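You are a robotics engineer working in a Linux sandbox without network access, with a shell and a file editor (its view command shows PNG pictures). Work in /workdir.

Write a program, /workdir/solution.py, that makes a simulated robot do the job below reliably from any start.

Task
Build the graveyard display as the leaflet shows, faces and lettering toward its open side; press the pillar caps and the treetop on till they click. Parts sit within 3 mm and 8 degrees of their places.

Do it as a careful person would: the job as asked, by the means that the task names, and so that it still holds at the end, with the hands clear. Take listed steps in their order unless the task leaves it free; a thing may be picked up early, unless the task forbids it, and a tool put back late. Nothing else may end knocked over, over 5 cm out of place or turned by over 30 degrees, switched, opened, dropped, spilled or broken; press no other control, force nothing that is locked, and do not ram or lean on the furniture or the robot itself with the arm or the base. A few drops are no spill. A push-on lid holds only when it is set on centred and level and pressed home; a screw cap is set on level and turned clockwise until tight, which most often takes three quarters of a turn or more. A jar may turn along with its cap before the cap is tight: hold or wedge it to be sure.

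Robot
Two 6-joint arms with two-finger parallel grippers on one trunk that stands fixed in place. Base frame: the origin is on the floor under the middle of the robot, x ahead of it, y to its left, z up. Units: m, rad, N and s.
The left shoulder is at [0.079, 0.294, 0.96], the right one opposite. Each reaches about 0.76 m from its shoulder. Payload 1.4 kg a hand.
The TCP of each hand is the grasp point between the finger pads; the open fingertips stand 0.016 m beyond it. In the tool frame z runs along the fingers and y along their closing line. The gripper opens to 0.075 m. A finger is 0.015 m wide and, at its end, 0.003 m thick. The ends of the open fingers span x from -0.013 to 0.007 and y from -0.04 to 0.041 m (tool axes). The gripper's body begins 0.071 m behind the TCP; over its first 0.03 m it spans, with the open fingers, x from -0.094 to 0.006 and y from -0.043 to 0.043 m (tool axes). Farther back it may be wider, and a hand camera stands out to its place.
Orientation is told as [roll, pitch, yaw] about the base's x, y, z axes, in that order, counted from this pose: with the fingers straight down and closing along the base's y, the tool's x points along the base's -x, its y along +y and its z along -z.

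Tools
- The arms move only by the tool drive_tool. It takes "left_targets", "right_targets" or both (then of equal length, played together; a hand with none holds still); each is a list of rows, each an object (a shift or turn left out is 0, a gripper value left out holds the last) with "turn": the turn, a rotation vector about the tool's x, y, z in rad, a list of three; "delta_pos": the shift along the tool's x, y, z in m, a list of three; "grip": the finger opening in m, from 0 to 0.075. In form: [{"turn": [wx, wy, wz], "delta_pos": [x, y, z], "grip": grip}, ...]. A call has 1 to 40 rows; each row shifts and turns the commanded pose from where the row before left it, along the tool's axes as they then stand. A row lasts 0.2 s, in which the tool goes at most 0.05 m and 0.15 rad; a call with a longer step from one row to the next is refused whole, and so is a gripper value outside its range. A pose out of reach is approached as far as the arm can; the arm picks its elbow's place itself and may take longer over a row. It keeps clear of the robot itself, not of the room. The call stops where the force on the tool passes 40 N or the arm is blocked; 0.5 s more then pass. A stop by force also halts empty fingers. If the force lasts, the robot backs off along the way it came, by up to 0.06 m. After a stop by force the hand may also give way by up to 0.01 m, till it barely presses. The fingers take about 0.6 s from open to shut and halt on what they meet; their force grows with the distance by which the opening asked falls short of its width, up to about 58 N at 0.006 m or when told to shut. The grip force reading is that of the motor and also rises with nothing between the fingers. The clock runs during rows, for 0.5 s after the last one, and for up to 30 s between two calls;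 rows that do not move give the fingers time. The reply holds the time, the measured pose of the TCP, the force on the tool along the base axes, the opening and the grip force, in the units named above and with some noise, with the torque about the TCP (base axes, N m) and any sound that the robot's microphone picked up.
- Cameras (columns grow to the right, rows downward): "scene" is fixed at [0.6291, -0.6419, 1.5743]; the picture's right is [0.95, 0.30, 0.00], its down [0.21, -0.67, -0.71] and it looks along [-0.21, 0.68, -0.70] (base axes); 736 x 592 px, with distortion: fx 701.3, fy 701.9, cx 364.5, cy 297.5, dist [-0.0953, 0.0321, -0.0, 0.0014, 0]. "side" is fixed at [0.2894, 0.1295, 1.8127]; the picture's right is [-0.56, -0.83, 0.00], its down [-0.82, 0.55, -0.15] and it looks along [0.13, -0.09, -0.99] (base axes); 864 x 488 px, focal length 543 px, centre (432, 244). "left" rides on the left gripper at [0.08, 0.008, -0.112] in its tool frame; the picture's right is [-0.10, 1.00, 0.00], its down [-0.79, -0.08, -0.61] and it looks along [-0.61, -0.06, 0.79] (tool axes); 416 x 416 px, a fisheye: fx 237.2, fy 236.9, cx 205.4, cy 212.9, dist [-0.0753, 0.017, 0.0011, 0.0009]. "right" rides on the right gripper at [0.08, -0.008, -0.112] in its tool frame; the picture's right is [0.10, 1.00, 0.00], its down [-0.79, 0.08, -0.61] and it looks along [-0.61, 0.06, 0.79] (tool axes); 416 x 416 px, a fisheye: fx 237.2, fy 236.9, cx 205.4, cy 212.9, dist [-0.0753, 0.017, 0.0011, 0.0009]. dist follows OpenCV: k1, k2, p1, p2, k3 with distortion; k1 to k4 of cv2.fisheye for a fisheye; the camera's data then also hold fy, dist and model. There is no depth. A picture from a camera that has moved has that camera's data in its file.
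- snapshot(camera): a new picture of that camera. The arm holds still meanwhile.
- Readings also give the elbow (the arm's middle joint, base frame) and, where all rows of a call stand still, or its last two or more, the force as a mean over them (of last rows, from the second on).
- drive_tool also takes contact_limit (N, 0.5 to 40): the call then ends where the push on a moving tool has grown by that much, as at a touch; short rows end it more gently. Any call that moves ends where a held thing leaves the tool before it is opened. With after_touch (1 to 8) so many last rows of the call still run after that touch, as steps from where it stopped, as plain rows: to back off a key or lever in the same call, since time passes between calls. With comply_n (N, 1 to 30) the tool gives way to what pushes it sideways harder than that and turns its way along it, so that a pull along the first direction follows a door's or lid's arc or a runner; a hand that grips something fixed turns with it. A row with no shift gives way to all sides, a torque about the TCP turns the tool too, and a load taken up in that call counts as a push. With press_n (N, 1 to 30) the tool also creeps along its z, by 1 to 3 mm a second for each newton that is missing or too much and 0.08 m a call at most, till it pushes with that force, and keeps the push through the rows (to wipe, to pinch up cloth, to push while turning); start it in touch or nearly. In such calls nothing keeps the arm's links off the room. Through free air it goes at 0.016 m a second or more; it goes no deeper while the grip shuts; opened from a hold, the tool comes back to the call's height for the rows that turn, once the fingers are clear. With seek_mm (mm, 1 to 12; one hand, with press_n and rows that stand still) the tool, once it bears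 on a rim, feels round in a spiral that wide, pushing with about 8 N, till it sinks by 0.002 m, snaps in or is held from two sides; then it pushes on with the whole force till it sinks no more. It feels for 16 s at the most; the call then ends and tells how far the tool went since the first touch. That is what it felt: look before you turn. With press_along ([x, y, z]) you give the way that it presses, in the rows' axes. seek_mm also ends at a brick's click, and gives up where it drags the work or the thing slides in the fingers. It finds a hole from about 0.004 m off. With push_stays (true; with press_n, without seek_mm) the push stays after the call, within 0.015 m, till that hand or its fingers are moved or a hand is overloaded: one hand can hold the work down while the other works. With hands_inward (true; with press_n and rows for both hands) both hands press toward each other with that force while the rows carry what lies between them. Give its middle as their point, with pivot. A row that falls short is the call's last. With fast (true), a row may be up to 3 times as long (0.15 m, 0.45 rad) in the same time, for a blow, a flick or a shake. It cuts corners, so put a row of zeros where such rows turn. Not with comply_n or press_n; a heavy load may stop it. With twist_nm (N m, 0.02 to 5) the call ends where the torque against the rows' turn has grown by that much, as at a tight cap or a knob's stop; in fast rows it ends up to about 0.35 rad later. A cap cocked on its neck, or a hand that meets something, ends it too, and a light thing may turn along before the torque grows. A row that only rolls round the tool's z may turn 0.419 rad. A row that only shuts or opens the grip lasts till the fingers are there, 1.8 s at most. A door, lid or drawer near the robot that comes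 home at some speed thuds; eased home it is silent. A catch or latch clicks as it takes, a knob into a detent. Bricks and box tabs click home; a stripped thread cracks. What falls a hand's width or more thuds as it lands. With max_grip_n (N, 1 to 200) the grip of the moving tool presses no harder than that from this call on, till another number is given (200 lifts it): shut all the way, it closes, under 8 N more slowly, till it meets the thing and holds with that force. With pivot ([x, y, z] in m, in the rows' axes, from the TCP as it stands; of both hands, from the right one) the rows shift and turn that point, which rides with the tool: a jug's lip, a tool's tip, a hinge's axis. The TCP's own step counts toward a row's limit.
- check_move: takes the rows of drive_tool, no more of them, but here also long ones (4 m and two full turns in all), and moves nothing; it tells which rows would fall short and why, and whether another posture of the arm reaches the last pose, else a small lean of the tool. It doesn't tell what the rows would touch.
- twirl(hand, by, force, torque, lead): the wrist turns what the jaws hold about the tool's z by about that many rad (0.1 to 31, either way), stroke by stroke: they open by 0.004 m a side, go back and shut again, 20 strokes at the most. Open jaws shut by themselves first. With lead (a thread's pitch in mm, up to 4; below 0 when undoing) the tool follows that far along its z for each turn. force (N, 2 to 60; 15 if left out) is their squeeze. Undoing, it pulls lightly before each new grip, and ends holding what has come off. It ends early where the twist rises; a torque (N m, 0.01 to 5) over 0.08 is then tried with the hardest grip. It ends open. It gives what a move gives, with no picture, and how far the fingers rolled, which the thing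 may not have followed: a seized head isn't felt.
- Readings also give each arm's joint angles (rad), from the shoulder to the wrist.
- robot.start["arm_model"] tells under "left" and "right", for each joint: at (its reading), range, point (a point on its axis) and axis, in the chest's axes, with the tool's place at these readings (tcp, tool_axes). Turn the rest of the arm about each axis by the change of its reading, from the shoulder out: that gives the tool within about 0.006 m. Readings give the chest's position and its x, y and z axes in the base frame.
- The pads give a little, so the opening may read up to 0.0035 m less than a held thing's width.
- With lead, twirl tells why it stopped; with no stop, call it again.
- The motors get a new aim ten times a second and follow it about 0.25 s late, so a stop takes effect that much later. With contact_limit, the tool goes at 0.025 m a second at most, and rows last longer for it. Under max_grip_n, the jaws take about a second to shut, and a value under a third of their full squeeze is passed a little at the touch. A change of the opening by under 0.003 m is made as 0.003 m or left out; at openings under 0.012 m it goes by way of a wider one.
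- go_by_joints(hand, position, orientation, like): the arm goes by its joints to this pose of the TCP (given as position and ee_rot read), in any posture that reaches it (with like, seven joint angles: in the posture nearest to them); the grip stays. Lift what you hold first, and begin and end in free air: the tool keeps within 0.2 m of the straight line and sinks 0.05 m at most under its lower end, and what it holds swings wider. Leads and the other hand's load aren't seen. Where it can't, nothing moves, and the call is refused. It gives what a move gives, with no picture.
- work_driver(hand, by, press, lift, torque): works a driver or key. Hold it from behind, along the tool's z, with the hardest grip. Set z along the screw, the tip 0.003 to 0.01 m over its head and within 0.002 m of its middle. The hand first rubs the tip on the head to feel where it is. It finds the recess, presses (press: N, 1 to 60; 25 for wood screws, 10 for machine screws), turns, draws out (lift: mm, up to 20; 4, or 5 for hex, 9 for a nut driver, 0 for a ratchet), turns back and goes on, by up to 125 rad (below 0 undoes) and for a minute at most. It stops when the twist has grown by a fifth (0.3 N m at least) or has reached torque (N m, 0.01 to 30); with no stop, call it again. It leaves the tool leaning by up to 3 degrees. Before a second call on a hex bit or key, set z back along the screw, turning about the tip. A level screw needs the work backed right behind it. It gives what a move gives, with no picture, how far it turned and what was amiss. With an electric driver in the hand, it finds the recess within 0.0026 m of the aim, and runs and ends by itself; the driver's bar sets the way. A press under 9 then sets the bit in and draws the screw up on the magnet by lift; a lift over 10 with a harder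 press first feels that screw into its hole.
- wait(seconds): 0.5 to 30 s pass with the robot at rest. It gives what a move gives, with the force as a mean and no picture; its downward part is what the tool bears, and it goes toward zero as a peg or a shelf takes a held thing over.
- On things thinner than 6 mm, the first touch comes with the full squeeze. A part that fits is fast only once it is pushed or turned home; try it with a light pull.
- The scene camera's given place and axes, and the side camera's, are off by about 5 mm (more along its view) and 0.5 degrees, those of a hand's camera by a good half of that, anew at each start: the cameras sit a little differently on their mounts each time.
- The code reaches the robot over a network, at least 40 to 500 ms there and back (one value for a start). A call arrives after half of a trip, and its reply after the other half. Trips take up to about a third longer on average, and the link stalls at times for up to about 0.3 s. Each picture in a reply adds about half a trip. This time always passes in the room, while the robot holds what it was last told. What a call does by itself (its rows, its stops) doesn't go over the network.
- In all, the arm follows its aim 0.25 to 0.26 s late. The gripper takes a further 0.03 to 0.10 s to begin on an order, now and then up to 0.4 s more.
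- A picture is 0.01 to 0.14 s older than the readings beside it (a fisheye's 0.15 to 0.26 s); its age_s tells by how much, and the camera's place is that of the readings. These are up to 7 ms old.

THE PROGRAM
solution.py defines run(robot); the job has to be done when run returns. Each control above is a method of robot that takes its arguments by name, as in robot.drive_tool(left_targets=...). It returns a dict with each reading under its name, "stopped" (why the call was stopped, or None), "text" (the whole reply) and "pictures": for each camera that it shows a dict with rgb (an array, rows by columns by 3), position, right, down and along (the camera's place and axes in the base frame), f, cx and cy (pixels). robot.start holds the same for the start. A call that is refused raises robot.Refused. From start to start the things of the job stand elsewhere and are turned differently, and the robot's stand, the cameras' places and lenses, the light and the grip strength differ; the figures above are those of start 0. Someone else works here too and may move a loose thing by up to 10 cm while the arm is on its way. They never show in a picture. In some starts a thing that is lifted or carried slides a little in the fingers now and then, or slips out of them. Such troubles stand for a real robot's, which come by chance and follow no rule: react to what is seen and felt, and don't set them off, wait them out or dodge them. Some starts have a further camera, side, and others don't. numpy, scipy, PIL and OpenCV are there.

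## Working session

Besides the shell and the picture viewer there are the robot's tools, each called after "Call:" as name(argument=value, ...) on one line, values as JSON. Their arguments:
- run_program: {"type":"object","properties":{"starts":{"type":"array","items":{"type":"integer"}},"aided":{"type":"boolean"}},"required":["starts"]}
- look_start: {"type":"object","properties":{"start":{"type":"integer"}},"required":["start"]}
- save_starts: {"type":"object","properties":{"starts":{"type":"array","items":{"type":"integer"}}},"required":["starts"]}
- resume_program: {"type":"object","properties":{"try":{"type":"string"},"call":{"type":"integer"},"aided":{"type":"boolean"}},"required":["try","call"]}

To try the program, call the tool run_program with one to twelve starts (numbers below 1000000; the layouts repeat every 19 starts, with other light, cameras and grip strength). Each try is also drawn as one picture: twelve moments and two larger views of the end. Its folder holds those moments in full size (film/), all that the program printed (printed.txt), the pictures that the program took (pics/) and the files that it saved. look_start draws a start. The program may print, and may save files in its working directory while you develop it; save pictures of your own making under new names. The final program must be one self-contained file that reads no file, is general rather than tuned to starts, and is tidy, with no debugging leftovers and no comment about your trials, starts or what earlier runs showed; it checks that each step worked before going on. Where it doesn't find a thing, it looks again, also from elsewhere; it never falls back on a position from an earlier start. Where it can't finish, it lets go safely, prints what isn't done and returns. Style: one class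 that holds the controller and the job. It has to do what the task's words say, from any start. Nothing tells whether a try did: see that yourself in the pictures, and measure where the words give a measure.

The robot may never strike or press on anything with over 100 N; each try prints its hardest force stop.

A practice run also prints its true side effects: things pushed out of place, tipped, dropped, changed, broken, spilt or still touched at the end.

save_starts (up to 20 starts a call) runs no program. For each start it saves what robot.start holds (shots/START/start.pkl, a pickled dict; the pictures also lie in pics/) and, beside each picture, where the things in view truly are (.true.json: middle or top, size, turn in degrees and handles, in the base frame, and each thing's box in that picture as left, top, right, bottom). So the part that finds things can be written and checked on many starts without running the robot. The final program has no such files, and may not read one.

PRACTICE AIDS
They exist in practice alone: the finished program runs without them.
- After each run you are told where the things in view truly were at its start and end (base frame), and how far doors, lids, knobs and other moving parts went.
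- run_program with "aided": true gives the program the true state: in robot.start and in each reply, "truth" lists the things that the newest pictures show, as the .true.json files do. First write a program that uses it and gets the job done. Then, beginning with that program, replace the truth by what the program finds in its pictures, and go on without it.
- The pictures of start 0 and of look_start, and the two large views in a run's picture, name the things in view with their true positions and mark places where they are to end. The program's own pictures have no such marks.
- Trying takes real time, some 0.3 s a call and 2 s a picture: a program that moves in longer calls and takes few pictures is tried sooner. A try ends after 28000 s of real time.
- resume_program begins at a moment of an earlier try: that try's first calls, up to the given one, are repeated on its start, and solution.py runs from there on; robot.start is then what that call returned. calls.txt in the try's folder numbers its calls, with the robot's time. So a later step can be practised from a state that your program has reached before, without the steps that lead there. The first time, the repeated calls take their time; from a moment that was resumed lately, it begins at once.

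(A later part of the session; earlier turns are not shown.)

```bash
cd /workdir; cat src/i_job.py
```

```text
    # ------------------------------------------------------------ moving the plinth within reach

    def hardship(self, places):
        """For poses of the plinth: how hard the arms would find it to fill the open seats."""
        roots = np.array([arm.root.place[:2, 3] for arm in self.arms])
        fetching = (np.maximum(np.linalg.norm(roots - self.where(self.rack)[:2, 3], axis=1) - 0.56, 0) / 0.05) ** 2
        total = np.zeros(len(places))
        for seat in SEATS:
            if self.done(seat):
                continue
            if seat.kind.name == "fence":
                strains = [self.strain(arm, (places @ seat.place)[:, None] @ FENCE_HOLDS)[1].min(1) for arm in self.arms]
                total += np.minimum(np.min(strains + (fetching - fetching.min())[:, None], 0), 30)
            else:
                distances = np.linalg.norm((places @ seat.place)[:, None, :2, 3] - roots, axis=-1).min(1)
                total += (np.maximum(distances - (0.5 if seat.clicks else 0.54), 0) / (0.04 if seat.clicks else 0.06)) ** 2
        return total

    def better_place(self):
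        """A shift of the plinth that is worth making and the parts in its way, or None."""
        here, bench = self.where(self.plinth), self.where(self.rack)
        now = self.hardship(here[None])[0]
        if now < (12 if self.drags else 5):
            return None
        grid = np.stack(np.meshgrid(np.arange(-0.03, 0.42, 0.01), np.arange(-0.175, 0.02, 0.01), [0]), -1).reshape(-1, 3)
        shifts = (apply(bench, grid) - here[:3, 3]) * [1, 1, 0]
        places = np.array([shifted(here, shift) for shift in shifts])
        corners = (inverse(bench) @ places) @ np.array([(x * MM, y * MM, 0, 1) for x, y in CORNERS.values()]).T
        costs = self.hardship(places) + 6 * np.linalg.norm(shifts, axis=1) + (np.maximum(-0.225 - corners[:, 1].min(1), 0) / 0.015) ** 4
        shifts, costs = shifts[costs < now], costs[costs < now]
        ways = np.linspace(0, 1, 7)[:, None, None, None] * (shifts @ here[:3, :3])[:, None, :2]
        blockers = []
        for thing in self.things:
            points = thinned(apply(inverse(here) @ self.where(thing), thing.kind.points)[:, :2], 0.012)
            if thing is self.leaflet:
                points = apply(inverse(here) @ self.where(thing), np.linspace((-0.21, 0, 0), (0.21, 0, 0), 30))[:, :2]
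            if thing.lost or thing is self.plinth or thing.parent is self.plinth:
                continue
            room = np.abs(points - ways).max(-1).min(-1) - 0.084
            if thing in self.parts and thing.parent is None:
                blocking = (room.min(0) < np.minimum(0.012, room[0] - 0.002)) | (room[-1] < 0.012)
                blockers.append((thing, blocking))
                costs = costs + 0.7 * blocking
            else:
                costs = costs + np.where(room.min(0) < np.minimum(0.008, room[0] - 0.001), np.inf, 0)
        if not len(costs) or costs.min() > now - 2:
            return None
        best = costs.argmin()
        self.note("drag", shifts[best] * 1e3, now, costs[best], [thing.kind.name for thing, blocking in blockers if blocking[best]])
        return shifts[best], [thing for thing, blocking in blockers if blocking[best]]

    def drag(self, shift):
        """Slide the plinth, holding it by two free pegs or by a part that stands in a square pocket."""
        self.busy, options = self.plinth, []
        riders = [thing for thing in self.things if thing is self.plinth or thing.parent is self.plinth]
        carriers = {name for seat in SEATS if seat.name in self.seated for name in seat.on}
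        for handle in [self.plinth] + [thing for name, thing in self.seated.items() if name not in carriers
                                       and thing.kind.name in ("mound", "headstone", "pillar")]:
            grasps = grasp_table(handle.kind)
            station = self.source_station(handle, grasps)
            station.costs += self.make_station(grasps, shifted(station.place, shift)).costs
            station.checked = np.isinf(station.costs)
            for index, arm in enumerate(self.arms):
                self.check_station(station, grasps, index, np.zeros(len(grasps.costs)), self.obstacles([handle]))
                costs = np.where(station.checked[index], station.costs[index], np.inf)
                for choice in zip(*np.unravel_index(np.argsort(costs, None)[:5], costs.shape)):
                    move = make_move(arm, grasps, *choice)
                    move.thing, move.cost = handle, costs[choice]
                    postures = self.strain(arm, (shifted(station.place, shift) @ move.grasp)[None])[0]
                    if np.isfinite(move.cost) and self.room_for(arm, postures, move.opening, self.obstacles(riders))[0] > 2 * MM:
                        options.append(move)
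        if not options:
            raise RuntimeError("the plinth cannot be brought within reach")
        move = min(options, key=lambda move: move.cost)
        self.note("handle", move.thing.kind.name, move.arm.name, move.cost, move.width * 1e3)
        self.pinch(move.thing, move)
        arm, start = move.arm, self.where(move.arm)
        self.glide(arm, shifted(start, shift), 4 + int(norm(shift) / 0.008), 1, free=False)
        place = self.where(arm) @ inverse(start) @ self.where(self.plinth)
        self.reset(self.plinth, None, pose((*place[:2, 3], TABLE), rot_z(yaw_of(place))), (2, 2, 0, 0, 0, 2))
        self.release(arm, move.opening)
        self.drags += 1
        self.need_plinth(self.snapshot(arm))

    # ------------------------------------------------------------ the job

    def done(self, seat):
        thing = self.seated.get(seat.name)
        if thing and seat.name == "treetop":
            return thing.fast and norm((thing.place[:3, 3] - seat.place[:3, 3])[:2]) < 2.5 * MM
        return bool(thing)

    def locked(self, seat):
        """Whether a seat's part carries another, or is shut in by a cap."""
        return any(seat.name in other.on or other.clicks and set(other.on) & set(seat.on)
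                   for other in SEATS if other.name in self.seated and other is not seat)

    def take_stock(self):
        """Count the parts as seated that sit in their seats."""
        for seat in SEATS:
            thing = self.occupant(seat)
            if (seat.name not in self.seated and thing and self.sits(thing, seat) and all(name in self.seated for name in seat.on)
                    and (thing.fast or seat.kind.name != "cap")):
                self.attach(thing, self.plinth)
                self.seated[seat.name] = thing

    def second_opinion(self, view, thing):
        """The step from where a part on the plinth is taken to be to where one view shows it, or None if it is not there.

        What the view cannot tell is not a number."""
        known, doubt = self.covariance.copy(), FENCE_DOUBT if thing.kind.name == "fence" else SEAT_DOUBT
        self.loosen(thing, doubt)
        found, self.covariance = self.fit(view, thing), known
        if not found or found.misfit > 0.9 or found.backing < -0.1:
            return None
        camera = self.relate(self.plinth, view.arm.camera)[0]
        scaled = both(camera[:3, :3]) * (doubt * UNITS)[:, None]
        left = np.diag(np.linalg.inv(np.eye(6) + scaled @ found.information @ scaled.T))
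        self.note("opinion", thing, found, np.where(left < 0.5, difference(camera @ found.place, thing.place) / UNITS, np.nan))
        return np.where(left < 0.5, difference(camera @ found.place, thing.place), np.nan)

    def audit(self):
        """Look at the display from several sides and count out the parts that most views show to be amiss."""
        seats = [seat for seat in SEATS if seat.name in self.seated]
        middles = np.array([apply(self.where(self.seated[seat.name]), seat.kind.shape.middle) for seat in seats])
        opinions, marked = {seat.name: [] for seat in seats}, [thing for thing in self.seated.values() if thing.kind.face]
        for seat in seats:
            self.seated[seat.name].signs[:] = 0
            if seat.kind.name == "fence":
                self.reset(self.seated[seat.name], self.plinth, seat.place, (0.3, 0.3, 0.3, 0.5, 0.5, 0.3))
        for view in islice(self.views_of(middles + Z * 0.012, np.ones((len(seats), len(SIDES))), self.arms, 0.18), 4):
            for seat in seats:
                if not self.plinth.lost and self.in_plain_sight(view, self.seated[seat.name]):
                    opinions[seat.name].append(self.second_opinion(view, self.seated[seat.name]))
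            expect(view, self.scene(view))
            for thing in marked * (not self.plinth.lost):
                self.read_face(view, thing)
        self.doubtful = self.plinth.lost
        for thing in marked:
            self.note("face", thing.kind.name, 5 * int(thing.signs.argmax()), thing.signs.max(), thing.signs[0], self.faces_elsewhere(thing))
            thing.faced = not self.faces_elsewhere(thing)
        for seat in seats[::-1]:
            thing, steps = self.seated[seat.name], [step for step in opinions[seat.name] if step is not None]
            thing.place = nudged(thing.place, np.nanmedian(steps + [np.zeros(6)], 0))
            self.note("placed", thing, seat, self.sits(thing, seat), len(steps), len(opinions[seat.name]))
            if thing.fast or self.locked(seat):
                continue
            if len(opinions[seat.name]) > 2 * len(steps):
                self.lose(thing)
            elif not self.sits(thing, seat):
                self.loosen(thing, SEAT_DOUBT)
                self.unseat(thing)

    def fill(self, seat, strays):
        """Make the next move toward filling a seat, if possible with a part that strays on the plinth."""
        things = [arm.held for arm in self.arms if arm.held] or strays or [
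            thing for thing in self.parts if thing.kind is seat.kind and not thing.lost and thing not in self.seated.values()]
        if not things:
            raise RuntimeError(f"no {seat.kind.name} is to be found")
        if not things[0].faced and things[0].parent not in self.arms:
            self.busy = things[0]
            self.inspect(things[0])
        if things[0].faced:
            spins = FACE_SPINS[::3] if seat.name == "treetop" else FACE_SPINS[:1]
            self.carry(things, self.seat_pose(seat) @ spins, seat)
        else:
            spots = self.free_spots(things[0], self.obstacles(things))
            self.carry(things, [pose((x, y, TABLE), rot_z(yaw * DEG)) for x, y in spots for yaw in (-110, -90, -70)])

    def step(self):
        """Do the next thing that the job needs. Tells whether there was any."""
        self.busy, self.reserved = None, []
        held = [arm.held for arm in self.arms if arm.held]
        if not self.surveyed:
            self.survey()
            return True
        if self.plinth.lost:
            self.search(self.plinth)
            return True
        self.take_stock()
        seat = next((seat for seat in SEATS if not self.done(seat)), None)
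        stage = "whole" if seat is None else seat.kind.name if seat.kind.name in ("pillar", "cap") else None
        lost = [thing for thing in self.parts if thing.lost and thing.searches < (4 if seat and thing.kind is seat.kind else 2)]
        strays = [thing for thing in self.parts if not thing.lost and thing not in self.seated.values() and not held
                  and np.all(np.abs(apply(self.relate(self.plinth, thing)[0], thing.shape.middle)[:2]) < 0.09)]
        patience = len(self.seated) + sum(thing.failures for thing in self.parts)
        better = seat and self.plinth.failures < 3 + patience and self.better_place()
        if better:
            swept = [apply(shifted(self.where(self.plinth), k * better[0]), self.plinth.shape.solids[0].corners) for k in (0, 1)]
            self.reserved = [make_obstacle(model([solid(np.vstack(swept) / MM, "grass")]), np.eye(4), 0.012)]
        if self.doubtful and self.seated:
            self.audit()
        elif held and (better or seat is None or held[0].kind is not seat.kind or held[0].setbacks > 1 and held[0].setbacks % 3 != 1):
            self.carry(held)
        elif lost and not held:
            self.search(min(lost, key=lambda thing: thing.searches))
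        elif stage and stage not in self.audited and not held:
            self.audit()
            if all(self.done(other) for other in SEATS[:SEATS.index(seat) if seat else None]):
                self.audited.add(stage)
        elif seat is None:
            return False
        elif any(thing.kind is not seat.kind for thing in strays):
            self.carry([thing for thing in strays if thing.kind is not seat.kind][:1])
        elif better and better[1]:
            self.carry(better[1])
        elif better:
            self.drag(better[0])
        elif seat.name in self.seated:
            self.press_treetop(seat)
        else:
            self.fill(seat, strays)
        return True

    def blame(self, thing):
        """Count a failure against a thing. After every second one a loose part is looked for anew."""
        thing.failures += 1
        thing.setbacks += 1
        if thing.failures % 2 == 0 and thing in self.parts and thing.parent not in self.arms and thing not in self.seated.values():
            self.lose(thing)

    def build(self):
        """Work until the display stands, or until too much has gone wrong."""
        troubles, shaken = 0, False
        for _ in range(200):
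            self.note("keep", "")
            try:
                if shaken:
                    shaken = False
                    for arm in self.arms:
                        self.retreat(arm)
                if not self.step():
                    break
            except Exception as trouble:
                self.note("trouble", trouble)
                print(f"Setback: {trouble}.")
                troubles, shaken = troubles + 1, True
                if self.busy:
                    self.blame(self.busy)
                if troubles > 30:
                    break
        self.finish()

    def let_go(self, arm):
        """Lower what the hand holds until it touches, and release it."""
        if arm.held:
            lowest = apply(self.where(arm.held), arm.held.shape.corners)[:, 2].min()
            self.glide(arm, shifted(self.where(arm), Z * (TABLE - lowest)), 12, free=False, contact_limit=8)
            self.release(arm, arm.gap + OPENING)

    def finish(self):
        """Let go, draw both hands clear and say what is not done."""
        for action, arm in product((self.let_go, self.retreat, self.park), self.arms):
            try:
                action(arm)
            except Exception as trouble:
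                print(f"Setback with the {arm.name} arm: {trouble}.")
        undone = [seat.name for seat in SEATS if not self.done(seat)]
        print("Not done: " + ", ".join(undone) + "." if undone else "The graveyard display is built.")
```

```bash
cd /workdir; cat src/g_plan.py
```

```text
    # ------------------------------------------------------------ planning

    def obstacles(self, without=()):
        """All that an arm must keep clear of, but for the table's top and the other arm.

        The more often the task in hand has failed, the closer the hand may come; it may even brush the kit's own parts."""
        leeway = min(self.busy.failures if self.busy else 0, 5) * 0.5 * MM
        out, margin = [make_obstacle(BEAM, np.eye(4), 0.01 - 4 * leeway)], max(5 * MM - 6 * leeway, 0)
        if not self.rack.lost:
            out.append(make_obstacle(FURNITURE, self.where(self.rack), margin))
        return out + [make_obstacle(thing.kind.bulk, self.where(thing), margin if thing is self.leaflet else -leeway)
                      for thing in self.things if thing not in without and not thing.lost]

    def other(self, arm):
        return self.arms[arm is self.arms[0]]

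    def arm_obstacle(self, arm, posture, gap, margin):
        middles, radii = self.arm_balls(arm, posture[None], gap, False)
        corners = middles[:, 0].T[:, None] + radii[:, None, None] * np.vstack([np.eye(3), -np.eye(3)])
        return make_obstacle(model([solid(corners.reshape(-1, 3) / MM, "hand")]), np.eye(4), margin)

    @staticmethod
    def posture(arm):
        return arm.angles + flaw_table(arm.side, arm.angles, arm.way) @ arm.flaws

    @staticmethod
    def arm_balls(arm, postures, gap, fine, load=None):
        frames = arm.root.place @ arm_frames(arm.side, postures)
        groups = LINK_BALLS + [(6, hand_balls([arm.side], gap, fine))]
        if load is not None:
            groups.append((6, np.c_[load, np.zeros(len(load))]))
        return (np.concatenate([carried(frames[:, link], balls) for link, balls in groups], 2),
                np.concatenate([balls[:, 3] for _, balls in groups]).astype(np.float32))

    def room_for(self, arm, postures, gap, obstacles, fine=True, load=None, horizon=0.012):
        """The room that the arm has in each posture. The fingertips may come closer to the table than to things."""
        middles, radii = self.arm_balls(arm, postures, gap, fine, load)
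        heights = middles[2] - radii - TABLE
        over_table = np.where((radii > 0) | (not fine), heights, np.minimum(3 * heights + MM, heights + 6 * MM)).min(1)
        from_root = (np.hypot(*(middles[:2, :, 13:] - arm.root.place[:2, 3, None, None])) - radii[13:] - 0.085).min(1)
        return np.min([over_table, from_root, clearance(middles, radii + WRIST_SWAY * fine * (radii > 0.03), obstacles, horizon)], 0)

    @staticmethod
    def strain(arm, tools):
        """Postures for tool poses, and a cost that grows without bound toward the ends of the arm's range."""
        postures, spare = solve_arm(arm.side, inverse(arm.root.place) @ tools)
        margin = np.minimum(postures - JOINT_LOW - np.maximum(arm.flaws[6:12], 0),
                            JOINT_HIGH - postures + np.minimum(arm.flaws[6:12], 0)).min(-1)
        with np.errstate(divide="ignore"):
            slack = np.maximum(spare - 0.3 * MM, 0)
            return postures, 0.05 / np.maximum(margin - 0.03, 0) + 0.08 / np.sqrt(slack) + (7 * MM / (slack + MM)) ** 2

    def stance(self, thing):
        """The pose by which a thing is taken: a panel that leans in the rack counts as upright under its top."""
        place = self.where(thing)
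        return turned_about(place, apply(place, Z * 0.039), least_turn(place[:3, 2], Z)) if thing.parent is self.rack else place

    def grasps_for(self, thing):
        grasps, arm = grasp_table(thing.kind), thing.parent
        return with_hold(grasps, inverse(thing.place), arm.gap + MM, arm.pinch) if arm in self.arms else grasps

    def odd_grasps(self, thing):
        """The usual pinches, and more that are made up from random attitudes in which the hand gets to the thing."""
        place, chance, count, kind, usual = self.stance(thing), self.chance, 20000, thing.kind, grasp_table(thing.kind)
        families = [([tool] * 2, width, spot) for tool, width, spot in zip(usual.tools[:, 0], usual.widths, usual.spots)]
        obstacles, tools = self.obstacles([thing]), np.tile(np.eye(4), (count, 1, 1))
        pinches = list(product(kind.pinches, pad_spots(kind)[::2]))
        for arm, level in product(self.arms, (False, True)):
            outward = place[:3, 3] - arm.root.place[:3, 3]
            if level:
                angles = chance.normal((0, -1.28, 0), (0.2, 0.08, 0.15), (count, 3))
            else:
                angles = np.c_[chance.normal(size=count) * chance.choice([0.3, 1.3], count), -chance.uniform(-0.3, 1.5, count),
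                               chance.uniform(-2, 2, count) * chance.choice([0.3, 1], count)]
            angles[:, 0] += np.arctan2(outward[1], outward[0])
            tools[:, :3, :3] = place[:3, :3].T @ Rotation.from_euler("ZYZ", angles).as_matrix() @ DOWNWARD
            for (middle, yaw, width), spot in product(kind.tips, [PAD_EDGE]) if level else pinches:
                middle, gaps = np.multiply(middle, MM), np.full(count, width * MM + OPENING)
                tools[:, :3, 3] = middle - tools[:, :3, :3] @ spot
                lines = settled_lines(kind, yaw, tools[:, :3, 1])
                postures, strain = self.strain(arm, place @ tools)
                kept = np.flatnonzero((np.sum(lines * tools[:, :3, 1], 1) > np.cos((14 if kind.rights or level else 38) * DEG))
                                      & ((tools[:, 2, 0] < -0.85) | (not level)) & (strain < 30)
                                      & (lowest_of_hand(place @ tools, gaps) > TABLE))[:700]
                if len(kept):
                    for k in kept[self.room_for(arm, postures[kept], gaps[0], obstacles, False) > MM][:400 // len(kind.pinches)]:
                        settled = turned_about(tools[k], middle, least_turn(tools[k, :3, 1], lines[k]))
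                        families.append(([settled, tools[k].copy()], width * MM, spot))
        return make_grasps(kind, families)

    def make_station(self, grasps, place, care=1.0, extra=0.0, source=False, seat=None):
        """A pose at which a thing is taken up or put down, with hopeful costs of all grasps of both arms there."""
        tools = place @ grasps.tools
        slant = np.abs((place @ grasps.held)[..., 2, 1]) * ~(source & (grasps.widths[:, None] < 5 * MM))
        hopeful = (slant < (0.3 if seat and not source else 0.65)) & (tools[..., 2, 2] < -0.15) & (source | ~grasps.leaning)
        tools = tools[hopeful]
        shared = ((grasps.costs + extra + 12 * slant)[hopeful] + care * 2.5 * (1 + tools[:, 2, 2])
                  + np.where(lowest_of_hand(tools, grasps.openings[hopeful]) < TABLE, np.inf, 0))
        if seat and not source:
            shared += 5 * (tools[:, 2] @ CAMERA_MOUNTS[1][:, 3] + seat.depth + 0.007 < TABLE + LOW_VIEW)
        if seat and seat.name == "treetop" and not source:
            shared += 5 * (np.linalg.norm(tools[:, :2] @ CAMERA_MOUNTS[1][:, 3] - place[:2, 3], axis=1) < 0.025)
        if seat and seat.kind.name == "cap" and not source:
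            overhang = np.linalg.norm(tools[:, :2] @ (-0.044, 0, -0.24, 1) - place[:2, 3], axis=1)
            shared += np.where(overhang < 0.08, (overhang / 0.06) ** 4, np.inf)
        costs = np.full((2,) + hopeful.shape, np.inf, np.float32)
        for row, arm in zip(costs, self.arms):
            row[hopeful] = shared + care * self.strain(arm, tools)[1]
        return Record(place=place, costs=costs, checked=np.isinf(costs), best=costs.min(2), settles=None, seat=seat,
                      rise=max(STAND_OFF, seat.depth + HOVER) if seat else STAND_OFF)

    def source_station(self, thing, grasps):
        """The station at which a thing is now. After failures chance has a say in the grasp."""
        seat = next((seat for seat in SEATS if seat.kind is thing.kind and self.occupant(seat) is thing), None)
        whims = self.chance.exponential(0.6 * thing.failures, (len(grasps.costs), 1))
        station = self.make_station(grasps, self.stance(thing), 0.5, whims, True, seat)
        for index, arm in enumerate(self.arms):
            if arm.held is thing:
                station.costs[:], station.checked[:] = np.inf, True
                station.costs[index, 0, 0] = 0
                station.best = station.costs.min(2)
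        return station

    def check_station(self, station, grasps, index, beyond, obstacles):
        """Replace the most promising hopeful costs of one arm at a station by true ones."""
        arm = self.arms[index]
        promise = np.where(station.checked[index], np.inf, station.costs[index] + beyond[:, None]).ravel()
        chosen = np.argsort(promise)[:40]
        families, variants = np.unravel_index(chosen[np.isfinite(promise[chosen])], grasps.costs.shape)
        for opening in np.unique(grasps.openings[families, variants]):
            at = tuple(k[grasps.openings[families, variants] == opening] for k in (families, variants))
            ways = approaches(station.place @ grasps.tools[at], station.rise)
            postures, strain = self.strain(arm, ways)
            room = self.room_for(arm, postures.reshape(-1, 6), opening, obstacles).reshape(len(ways), -1).min(0)
            with np.errstate(divide="ignore"):
                station.costs[index][at] += 3 * MM / np.maximum(room - 0.7 * MM, 0) - 0.26 + 0.2 * (strain.max(0) - strain[0])
            station.checked[index][at] = True
        station.best = station.costs.min(2)

    def free_spots(self, thing, obstacles):
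        """Roomy spots on the table: one near each arm and one between them."""
        grid = np.stack(np.meshgrid(np.arange(-0.08, 0.48, 0.01), np.arange(-0.205, 0.05, 0.01), [0.008]), -1)
        points = apply(self.where(self.rack), grid.reshape(-1, 3))
        room = clearance(points.T[..., None], np.zeros(1), obstacles + self.reserved, 0.07) - thing.shape.radius
        spots = []
        for wish in ((0.42, 0.2), (0.42, -0.2), (0.38, 0.0)):
            score = np.where(room > 0.008, room - 0.2 * np.linalg.norm(points[:, :2] - wish, axis=1), -np.inf)
            for spot in spots:
                score[np.linalg.norm(points[:, :2] - spot, axis=1) < 0.05] = -np.inf
            if np.isfinite(score.max()):
                spots.append(points[score.argmax(), :2])
        return spots

    def fence_stopovers(self, thing, grasps, obstacles):
        """Free slots of the rack and, for a fence that lies, the table and ledges where the fingers get at both its faces."""
        places = [(self.seat_pose(slot), slot) for slot in SLOTS if slot.kind is thing.kind and not self.occupant(slot)]
        if lean_of(self.where(thing)) > 20 * DEG:
            lying = [self.where(holder) @ ledge for holder in (self.rack, self.stand) for ledge in ledges(holder.shape)]
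            lying += [resting(thing.shape, rot_z(yaw * DEG) @ rot_x(90 * DEG), x, y)
                      for x, y in self.free_spots(thing, obstacles) for yaw in range(0, 360, 45)]
            room = clearance(carried(pose(Z * 5 * MM) @ lying, thing.kind.points), np.zeros(len(thing.kind.points)), obstacles)
            places += [(place, None) for place, free in zip(lying, room > 2 * MM) if free]
        stations = [self.make_station(grasps, place, 1.0 if slot else 0.5, seat=slot) for place, slot in places]
        for station in stations:
            station.settles = self.make_station(grasps, station.place, 0.5, source=True, seat=station.seat)
        return stations

    def stopovers(self, thing, grasps, obstacles):
        """Stations where the thing can be set down and taken anew."""
        kind, stations = thing.kind, []
        if kind.name == "fence":
            return self.fence_stopovers(thing, grasps, obstacles)
        now, held = self.where(thing)[2, :3], thing.parent in self.arms
        ups = [Z] + (kind.rests[1:] if held or now[2] < -0.5 else [now] if now[2] < 0.9 else [])
        for x, y in self.free_spots(thing, obstacles):
            for up in ups:
                for yaw in np.arange(0, 360 / kind.turns if up is Z else 360, 30) * DEG:
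                    place = resting(thing.shape, rot_z(yaw) @ turn(least_turn(up, Z)), x, y)
                    stations.append(self.make_station(grasps, place, 0.5, 3.0 * (kind.name == "cross") if up is Z else 0.5))
                if up is Z and now[2] < 0.5 and kind.rights:
                    upright = stations[-1]
                    for yaw in np.arange(0, 360, 30) * DEG:
                        for lean in np.array([X, Y][:1 if kind.turns == ROUND else 2]) * kind.rights * DEG:
                            stations.append(self.make_station(grasps, resting(thing.shape, rot_z(yaw) @ turn(lean), x, y), 0.5, 1.0))
                            stations[-1].settles = upright
        return stations

    def plan(self, things, goals=None, seat=None, ignored=()):
        """The first move of the cheapest way to bring one of the things to a goal pose or else to any free spot."""
        moves = []
        for indirect, odd, enough in ((False, False, 7), (True, False, 14), (True, True, 0)):
            for thing in things:
                if odd and thing.parent in self.arms:
                    continue
                grasps = self.odd_grasps(thing) if odd else self.grasps_for(thing)
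                stops = self.stopovers(thing, grasps, self.obstacles([thing])) if indirect or goals is None else []
                ends = stops if goals is None else [self.make_station(grasps, goal, seat=seat) for goal in goals]
                move = ends and self.cheapest(grasps, self.source_station(thing, grasps), stops * indirect, ends,
                                              self.obstacles([thing, *ignored]))
                if move:
                    move.thing = thing
                    moves.append(move)
            if min((move.cost for move in moves), default=np.inf) < enough + 7 * (goals is None):
                break
        return min(moves, key=lambda move: move.cost + 6 * self.may_spring(move), default=None)

    def may_spring(self, move):
        """Whether a move pulls a fence out of the rack at such a slant that it may spring against one behind it."""
        thing = move.thing
        return thing.parent is self.rack and abs(move.grasp[1, 2]) > np.sin(SLOT_LEAN) and any(
            other.parent is self.rack and not other.lost and other.place[1, 3] > thing.place[1, 3] + 0.02 for other in self.parts)

    def make_room(self, things, goals, seat):
        """A move that takes a loose part out of the way of the hand that is to fetch one of the things."""
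        ends = np.array([self.where(things[0])] + ([self.seat_pose(seat)] if seat else []))[:, :3, 3]
        loose = [thing for thing in self.parts if not thing.lost and thing not in [*things, *self.seated.values()]]
        loose.sort(key=lambda thing: np.linalg.norm(ends - self.where(thing)[:3, 3], axis=1).min())
        for count in (1, 2, 4, 8):
            move = self.plan(things, goals, seat, loose[:count])
            if move:
                postures = self.strain(move.arm, approaches(np.array([self.stance(move.thing) @ move.grasp, move.tool]), move.lift))[0]
                blockers = [thing for thing in loose[:count] if self.room_for(move.arm, postures.reshape(-1, 6), move.opening, [
                    make_obstacle(thing.kind.bulk, self.where(thing))]).min() < 2 * MM]
                self.reserved += [self.arm_obstacle(move.arm, posture, move.opening, 0.01) for posture in postures[0]]
                return self.plan(blockers) if blockers else move
        return None

    def any_way_down(self, thing):
        """A move that lays a held thing on the table in whatever attitude leaves it least far to fall."""
        arm, obstacles, count, moves = thing.parent, self.obstacles([thing]), 6000, []
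        tools, gaps = np.tile(np.eye(4), (count, 1, 1)), np.full(count, arm.gap + OPENING)
        tools[:, :3, :3] = Rotation.random(count, random_state=self.chance).as_matrix()
        places = tools @ thing.place
        lowest = np.minimum((places[:, 2, :3] @ thing.shape.corners.T).min(1) + places[:, 2, 3], lowest_of_hand(tools, gaps) - 2 * MM)
        middles = places[:, :3] @ np.r_[thing.shape.middle, 1]
        for x, y in self.free_spots(thing, obstacles):
            tools[:, :3, 3] = np.c_[x - middles[:, 0], y - middles[:, 1], TABLE - lowest]
            postures, strain = self.strain(arm, approaches(tools, STAND_OFF))
            costs = strain.max(0) + 200 * (middles[:, 2] - lowest) + 2 * tools[:, 2, 2]
            for k in np.argsort(costs)[:30]:
                if np.isfinite(costs[k]) and self.room_for(arm, postures[:, k], gaps[0], obstacles).min() > 2 * MM:
                    moves.append(Record(arm=arm, thing=thing, cost=costs[k], seat=None, tool=tools[k].copy(), width=arm.gap,
                                        held=inverse(thing.place)))
        return min(moves, key=lambda move: move.cost, default=None)

    def raking(self, thing):
        """A move that slides a lying panel nearer, or into the open, with the shut fingertips hooked behind one of its edges."""
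        place, obstacles, chance, count, moves = self.where(thing), self.obstacles([thing]), self.chance, 600, []
        points, middle = apply(place, thing.kind.points), apply(place, thing.shape.middle)
        own, tools = [make_obstacle(thing.kind.bulk, place)], np.tile(np.eye(4), (count, 1, 1))
        for arm, edge in product(self.arms, np.array([(62.5, 0, 0), (-62.5, 0, 0), (0, 0, 22), (0, 0, -22)]) * MM):
            outward, spoke = (middle - arm.root.place[:3, 3]) * [1, 1, 0], place[:3, :3] @ edge
            shift = -RAKE * spoke * [1, 1, 0] / max(norm(spoke[:2]), MM)
            angles = chance.uniform((-0.8, -1.1, -np.pi), (0.8, 0, np.pi), (count, 3)) + X * np.arctan2(outward[1], outward[0])
            tools[:, :3, :3] = Rotation.from_euler("ZYZ", angles).as_matrix() @ DOWNWARD
            tools[:, :3, 3] = middle + spoke - 8 * MM * shift / RAKE - tools[:, :3, :3] @ FINGERTIPS
            tools[:, 2, 3] += np.abs(tools[:, 2, :2]) @ (5.5 * MM, 2.7 * MM) - MM
            postures, strain = self.strain(arm, np.concatenate([approaches(tools, STAND_OFF), [pose(shift + Z * 2 * MM) @ tools]]))
            blocked = -clearance((points + Z * 2 * MM + np.outer([0.3, 1], shift)[:, None]).transpose(2, 0, 1), np.zeros(len(points)),
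                                 obstacles, 0.005).sum()
            costs = 0.3 * strain.max(0) + 60 * norm(outward + shift) + 300 * blocked + chance.exponential(0.2 * thing.failures)
            costs[lowest_of_hand(tools, np.zeros(count)) < TABLE] = np.inf
            for k in np.argsort(costs)[:100]:
                if np.isfinite(costs[k]) and self.room_for(arm, postures[:1, k], 0, own)[0] > 1.5 * MM:
                    if self.room_for(arm, postures[:, k], 0, obstacles).min() > 0.5 * MM:
                        moves.append(Record(arm=arm, grasp=inverse(place) @ shifted(tools[k], Z * 4 * MM), opening=0, shift=shift,
                                            cost=costs[k]))
                        break
        return min(moves, key=lambda move: move.cost, default=None)

    def cheapest(self, grasps, source, stops, ends, obstacles):
        for _ in range(60):
            layers = [(ends, np.zeros(len(ends)))]
            onward = [np.min([end.best for end in ends], 0)]
            for _ in range(3 if stops else 0):
                layers.append((stops, np.array([((stop.settles or stop).best + onward[-1]).min() + 2 for stop in stops])))
                onward.append(np.min([stop.best + value for stop, value in zip(*layers[-1])], 0))
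            totals = [(source.best + cost).min() for cost in onward]
            if not np.isfinite(min(totals)):
                return None
            station, moves, sure = source, [], True
            for level in range(int(np.argmin(totals)), -1, -1):
                index, family = np.unravel_index((station.best + onward[level]).argmin(), station.best.shape)
                stations, values = layers[level]
                target = stations[np.argmin([other.best[index, family] for other in stations] + values)]
                taking, putting = (s.costs[index, family].argmin() for s in (station, target))
                move = make_move(self.arms[index], grasps, family, taking)
                move.cost, move.lift, move.seat = min(totals), station.rise, target.seat
                move.tool = target.place @ grasps.tools[family, putting]
                moves.append(move)
                for one, variant, beyond in ((station, taking, onward[level]), (target, putting, station.best)):
                    if not one.checked[index, family, variant]:
                        sure = False
                        self.check_station(one, grasps, index, beyond[index], obstacles)
                station = target.settles or target
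            if sure:
                return moves[0]
        return None

    def waypoints(self, arm, ends):
        """Random postures to pass through between two others, with the hand drawn back, up and in."""
        share, lift, fold = self.chance.random((3, 130, 1))
        nodes = ends[0] + np.clip(2 * share - 0.5, 0, 1) * (ends[1] - ends[0])
        tools = arm_frames(arm.side, nodes[:60])[:, 6]
        inward = -tools[:, :3, 3] * [1, 1, 0] / np.linalg.norm(tools[:, :2, 3], axis=1, keepdims=True)
        back, rise, drawn = self.chance.random((3, 60, 1)) ** 2
        tools[:, :3, 3] += 0.14 * rise * Z + 0.16 * drawn * inward - 0.06 * back * tools[:, :3, 2]
        nodes += lift ** 2 * [0, -0.9, 0, 0, 0, 0] + (1.3 * fold - 0.3) * lift * [0, -0.4, 0.9, -0.6, 0, 0]
        nodes[:60] = solve_arm(arm.side, tools)[0]
        nodes[100:] += self.chance.normal(size=(30, 6)) * [0.2, 0.1, 0.1, 0.3, 0.3, 0.4]
        return np.clip(nodes, JOINT_LOW + 0.12, JOINT_HIGH - 0.12)

    def route(self, arm, goal, gap, strictness):
        """Postures that lead to the goal posture clear of everything, or None."""
        ends, other = np.array([self.posture(arm), goal]), self.other(arm)
        obstacles = self.obstacles([arm.held]) + [self.arm_obstacle(other, self.posture(other), other.gap, 0.03)]
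        load = apply(arm.held.place, arm.held.kind.points) if arm.held else None
        weights = np.array([0.5, 0.5, 0.4, 0.25, 0.2, 0.08])

        def room_at(postures, late):
            """The room in each posture, with the fingers as they are now or, late on the way, as they are to be."""
            room = np.zeros(len(postures))
            for chosen, width in ((~late, arm.gap), (late, gap)):
                if chosen.any():
                    room[chosen] = self.room_for(arm, postures[chosen], width, obstacles, False, load, 0.03)
            return room

        def lack(postures):
            """How much of the wanted room each posture lacks; no end of it where there is too little."""
            distances = np.linalg.norm((postures[:, None] - ends) * weights, axis=-1)
            wanted = np.minimum(0.028, (at_ends + 0.35 * distances).min(1))
            room = room_at(postures, distances[:, 1] < distances[:, 0])
            return np.where(room < np.minimum(strictness * wanted, wanted) - 2.5 * MM, 100, np.maximum(wanted - room, 0))

        at_ends = room_at(ends, np.array([False, True]))
        nodes = self.waypoints(arm, ends)
        nodes = np.vstack([ends, nodes[lack(nodes) < 0.03 * (1 - strictness)]])
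        lengths = np.linalg.norm((nodes[:, None] - nodes) * weights, axis=-1)
        costs, unchecked = lengths + 0.04, np.ones(lengths.shape, bool)
        for tries in range(100):
            total, before = shortest_path(costs + 0.01 * tries * unchecked, indices=1, return_predecessors=True)
            if total[0] > 100:
                return None
            path = [0]
            while path[-1] != 1:
                path.append(before[path[-1]])
            legs = [leg for leg in zip(path, path[1:]) if unchecked[leg]]
            if not legs:
                return nodes[path]
            for a, b in legs:
                postures = np.linspace(nodes[a], nodes[b], int(lengths[a, b] / 0.012) + 2)
                costs[a, b] = costs[b, a] = costs[a, b] + 15 * lack(postures).max()
                unchecked[a, b] = unchecked[b, a] = False
        return None
```

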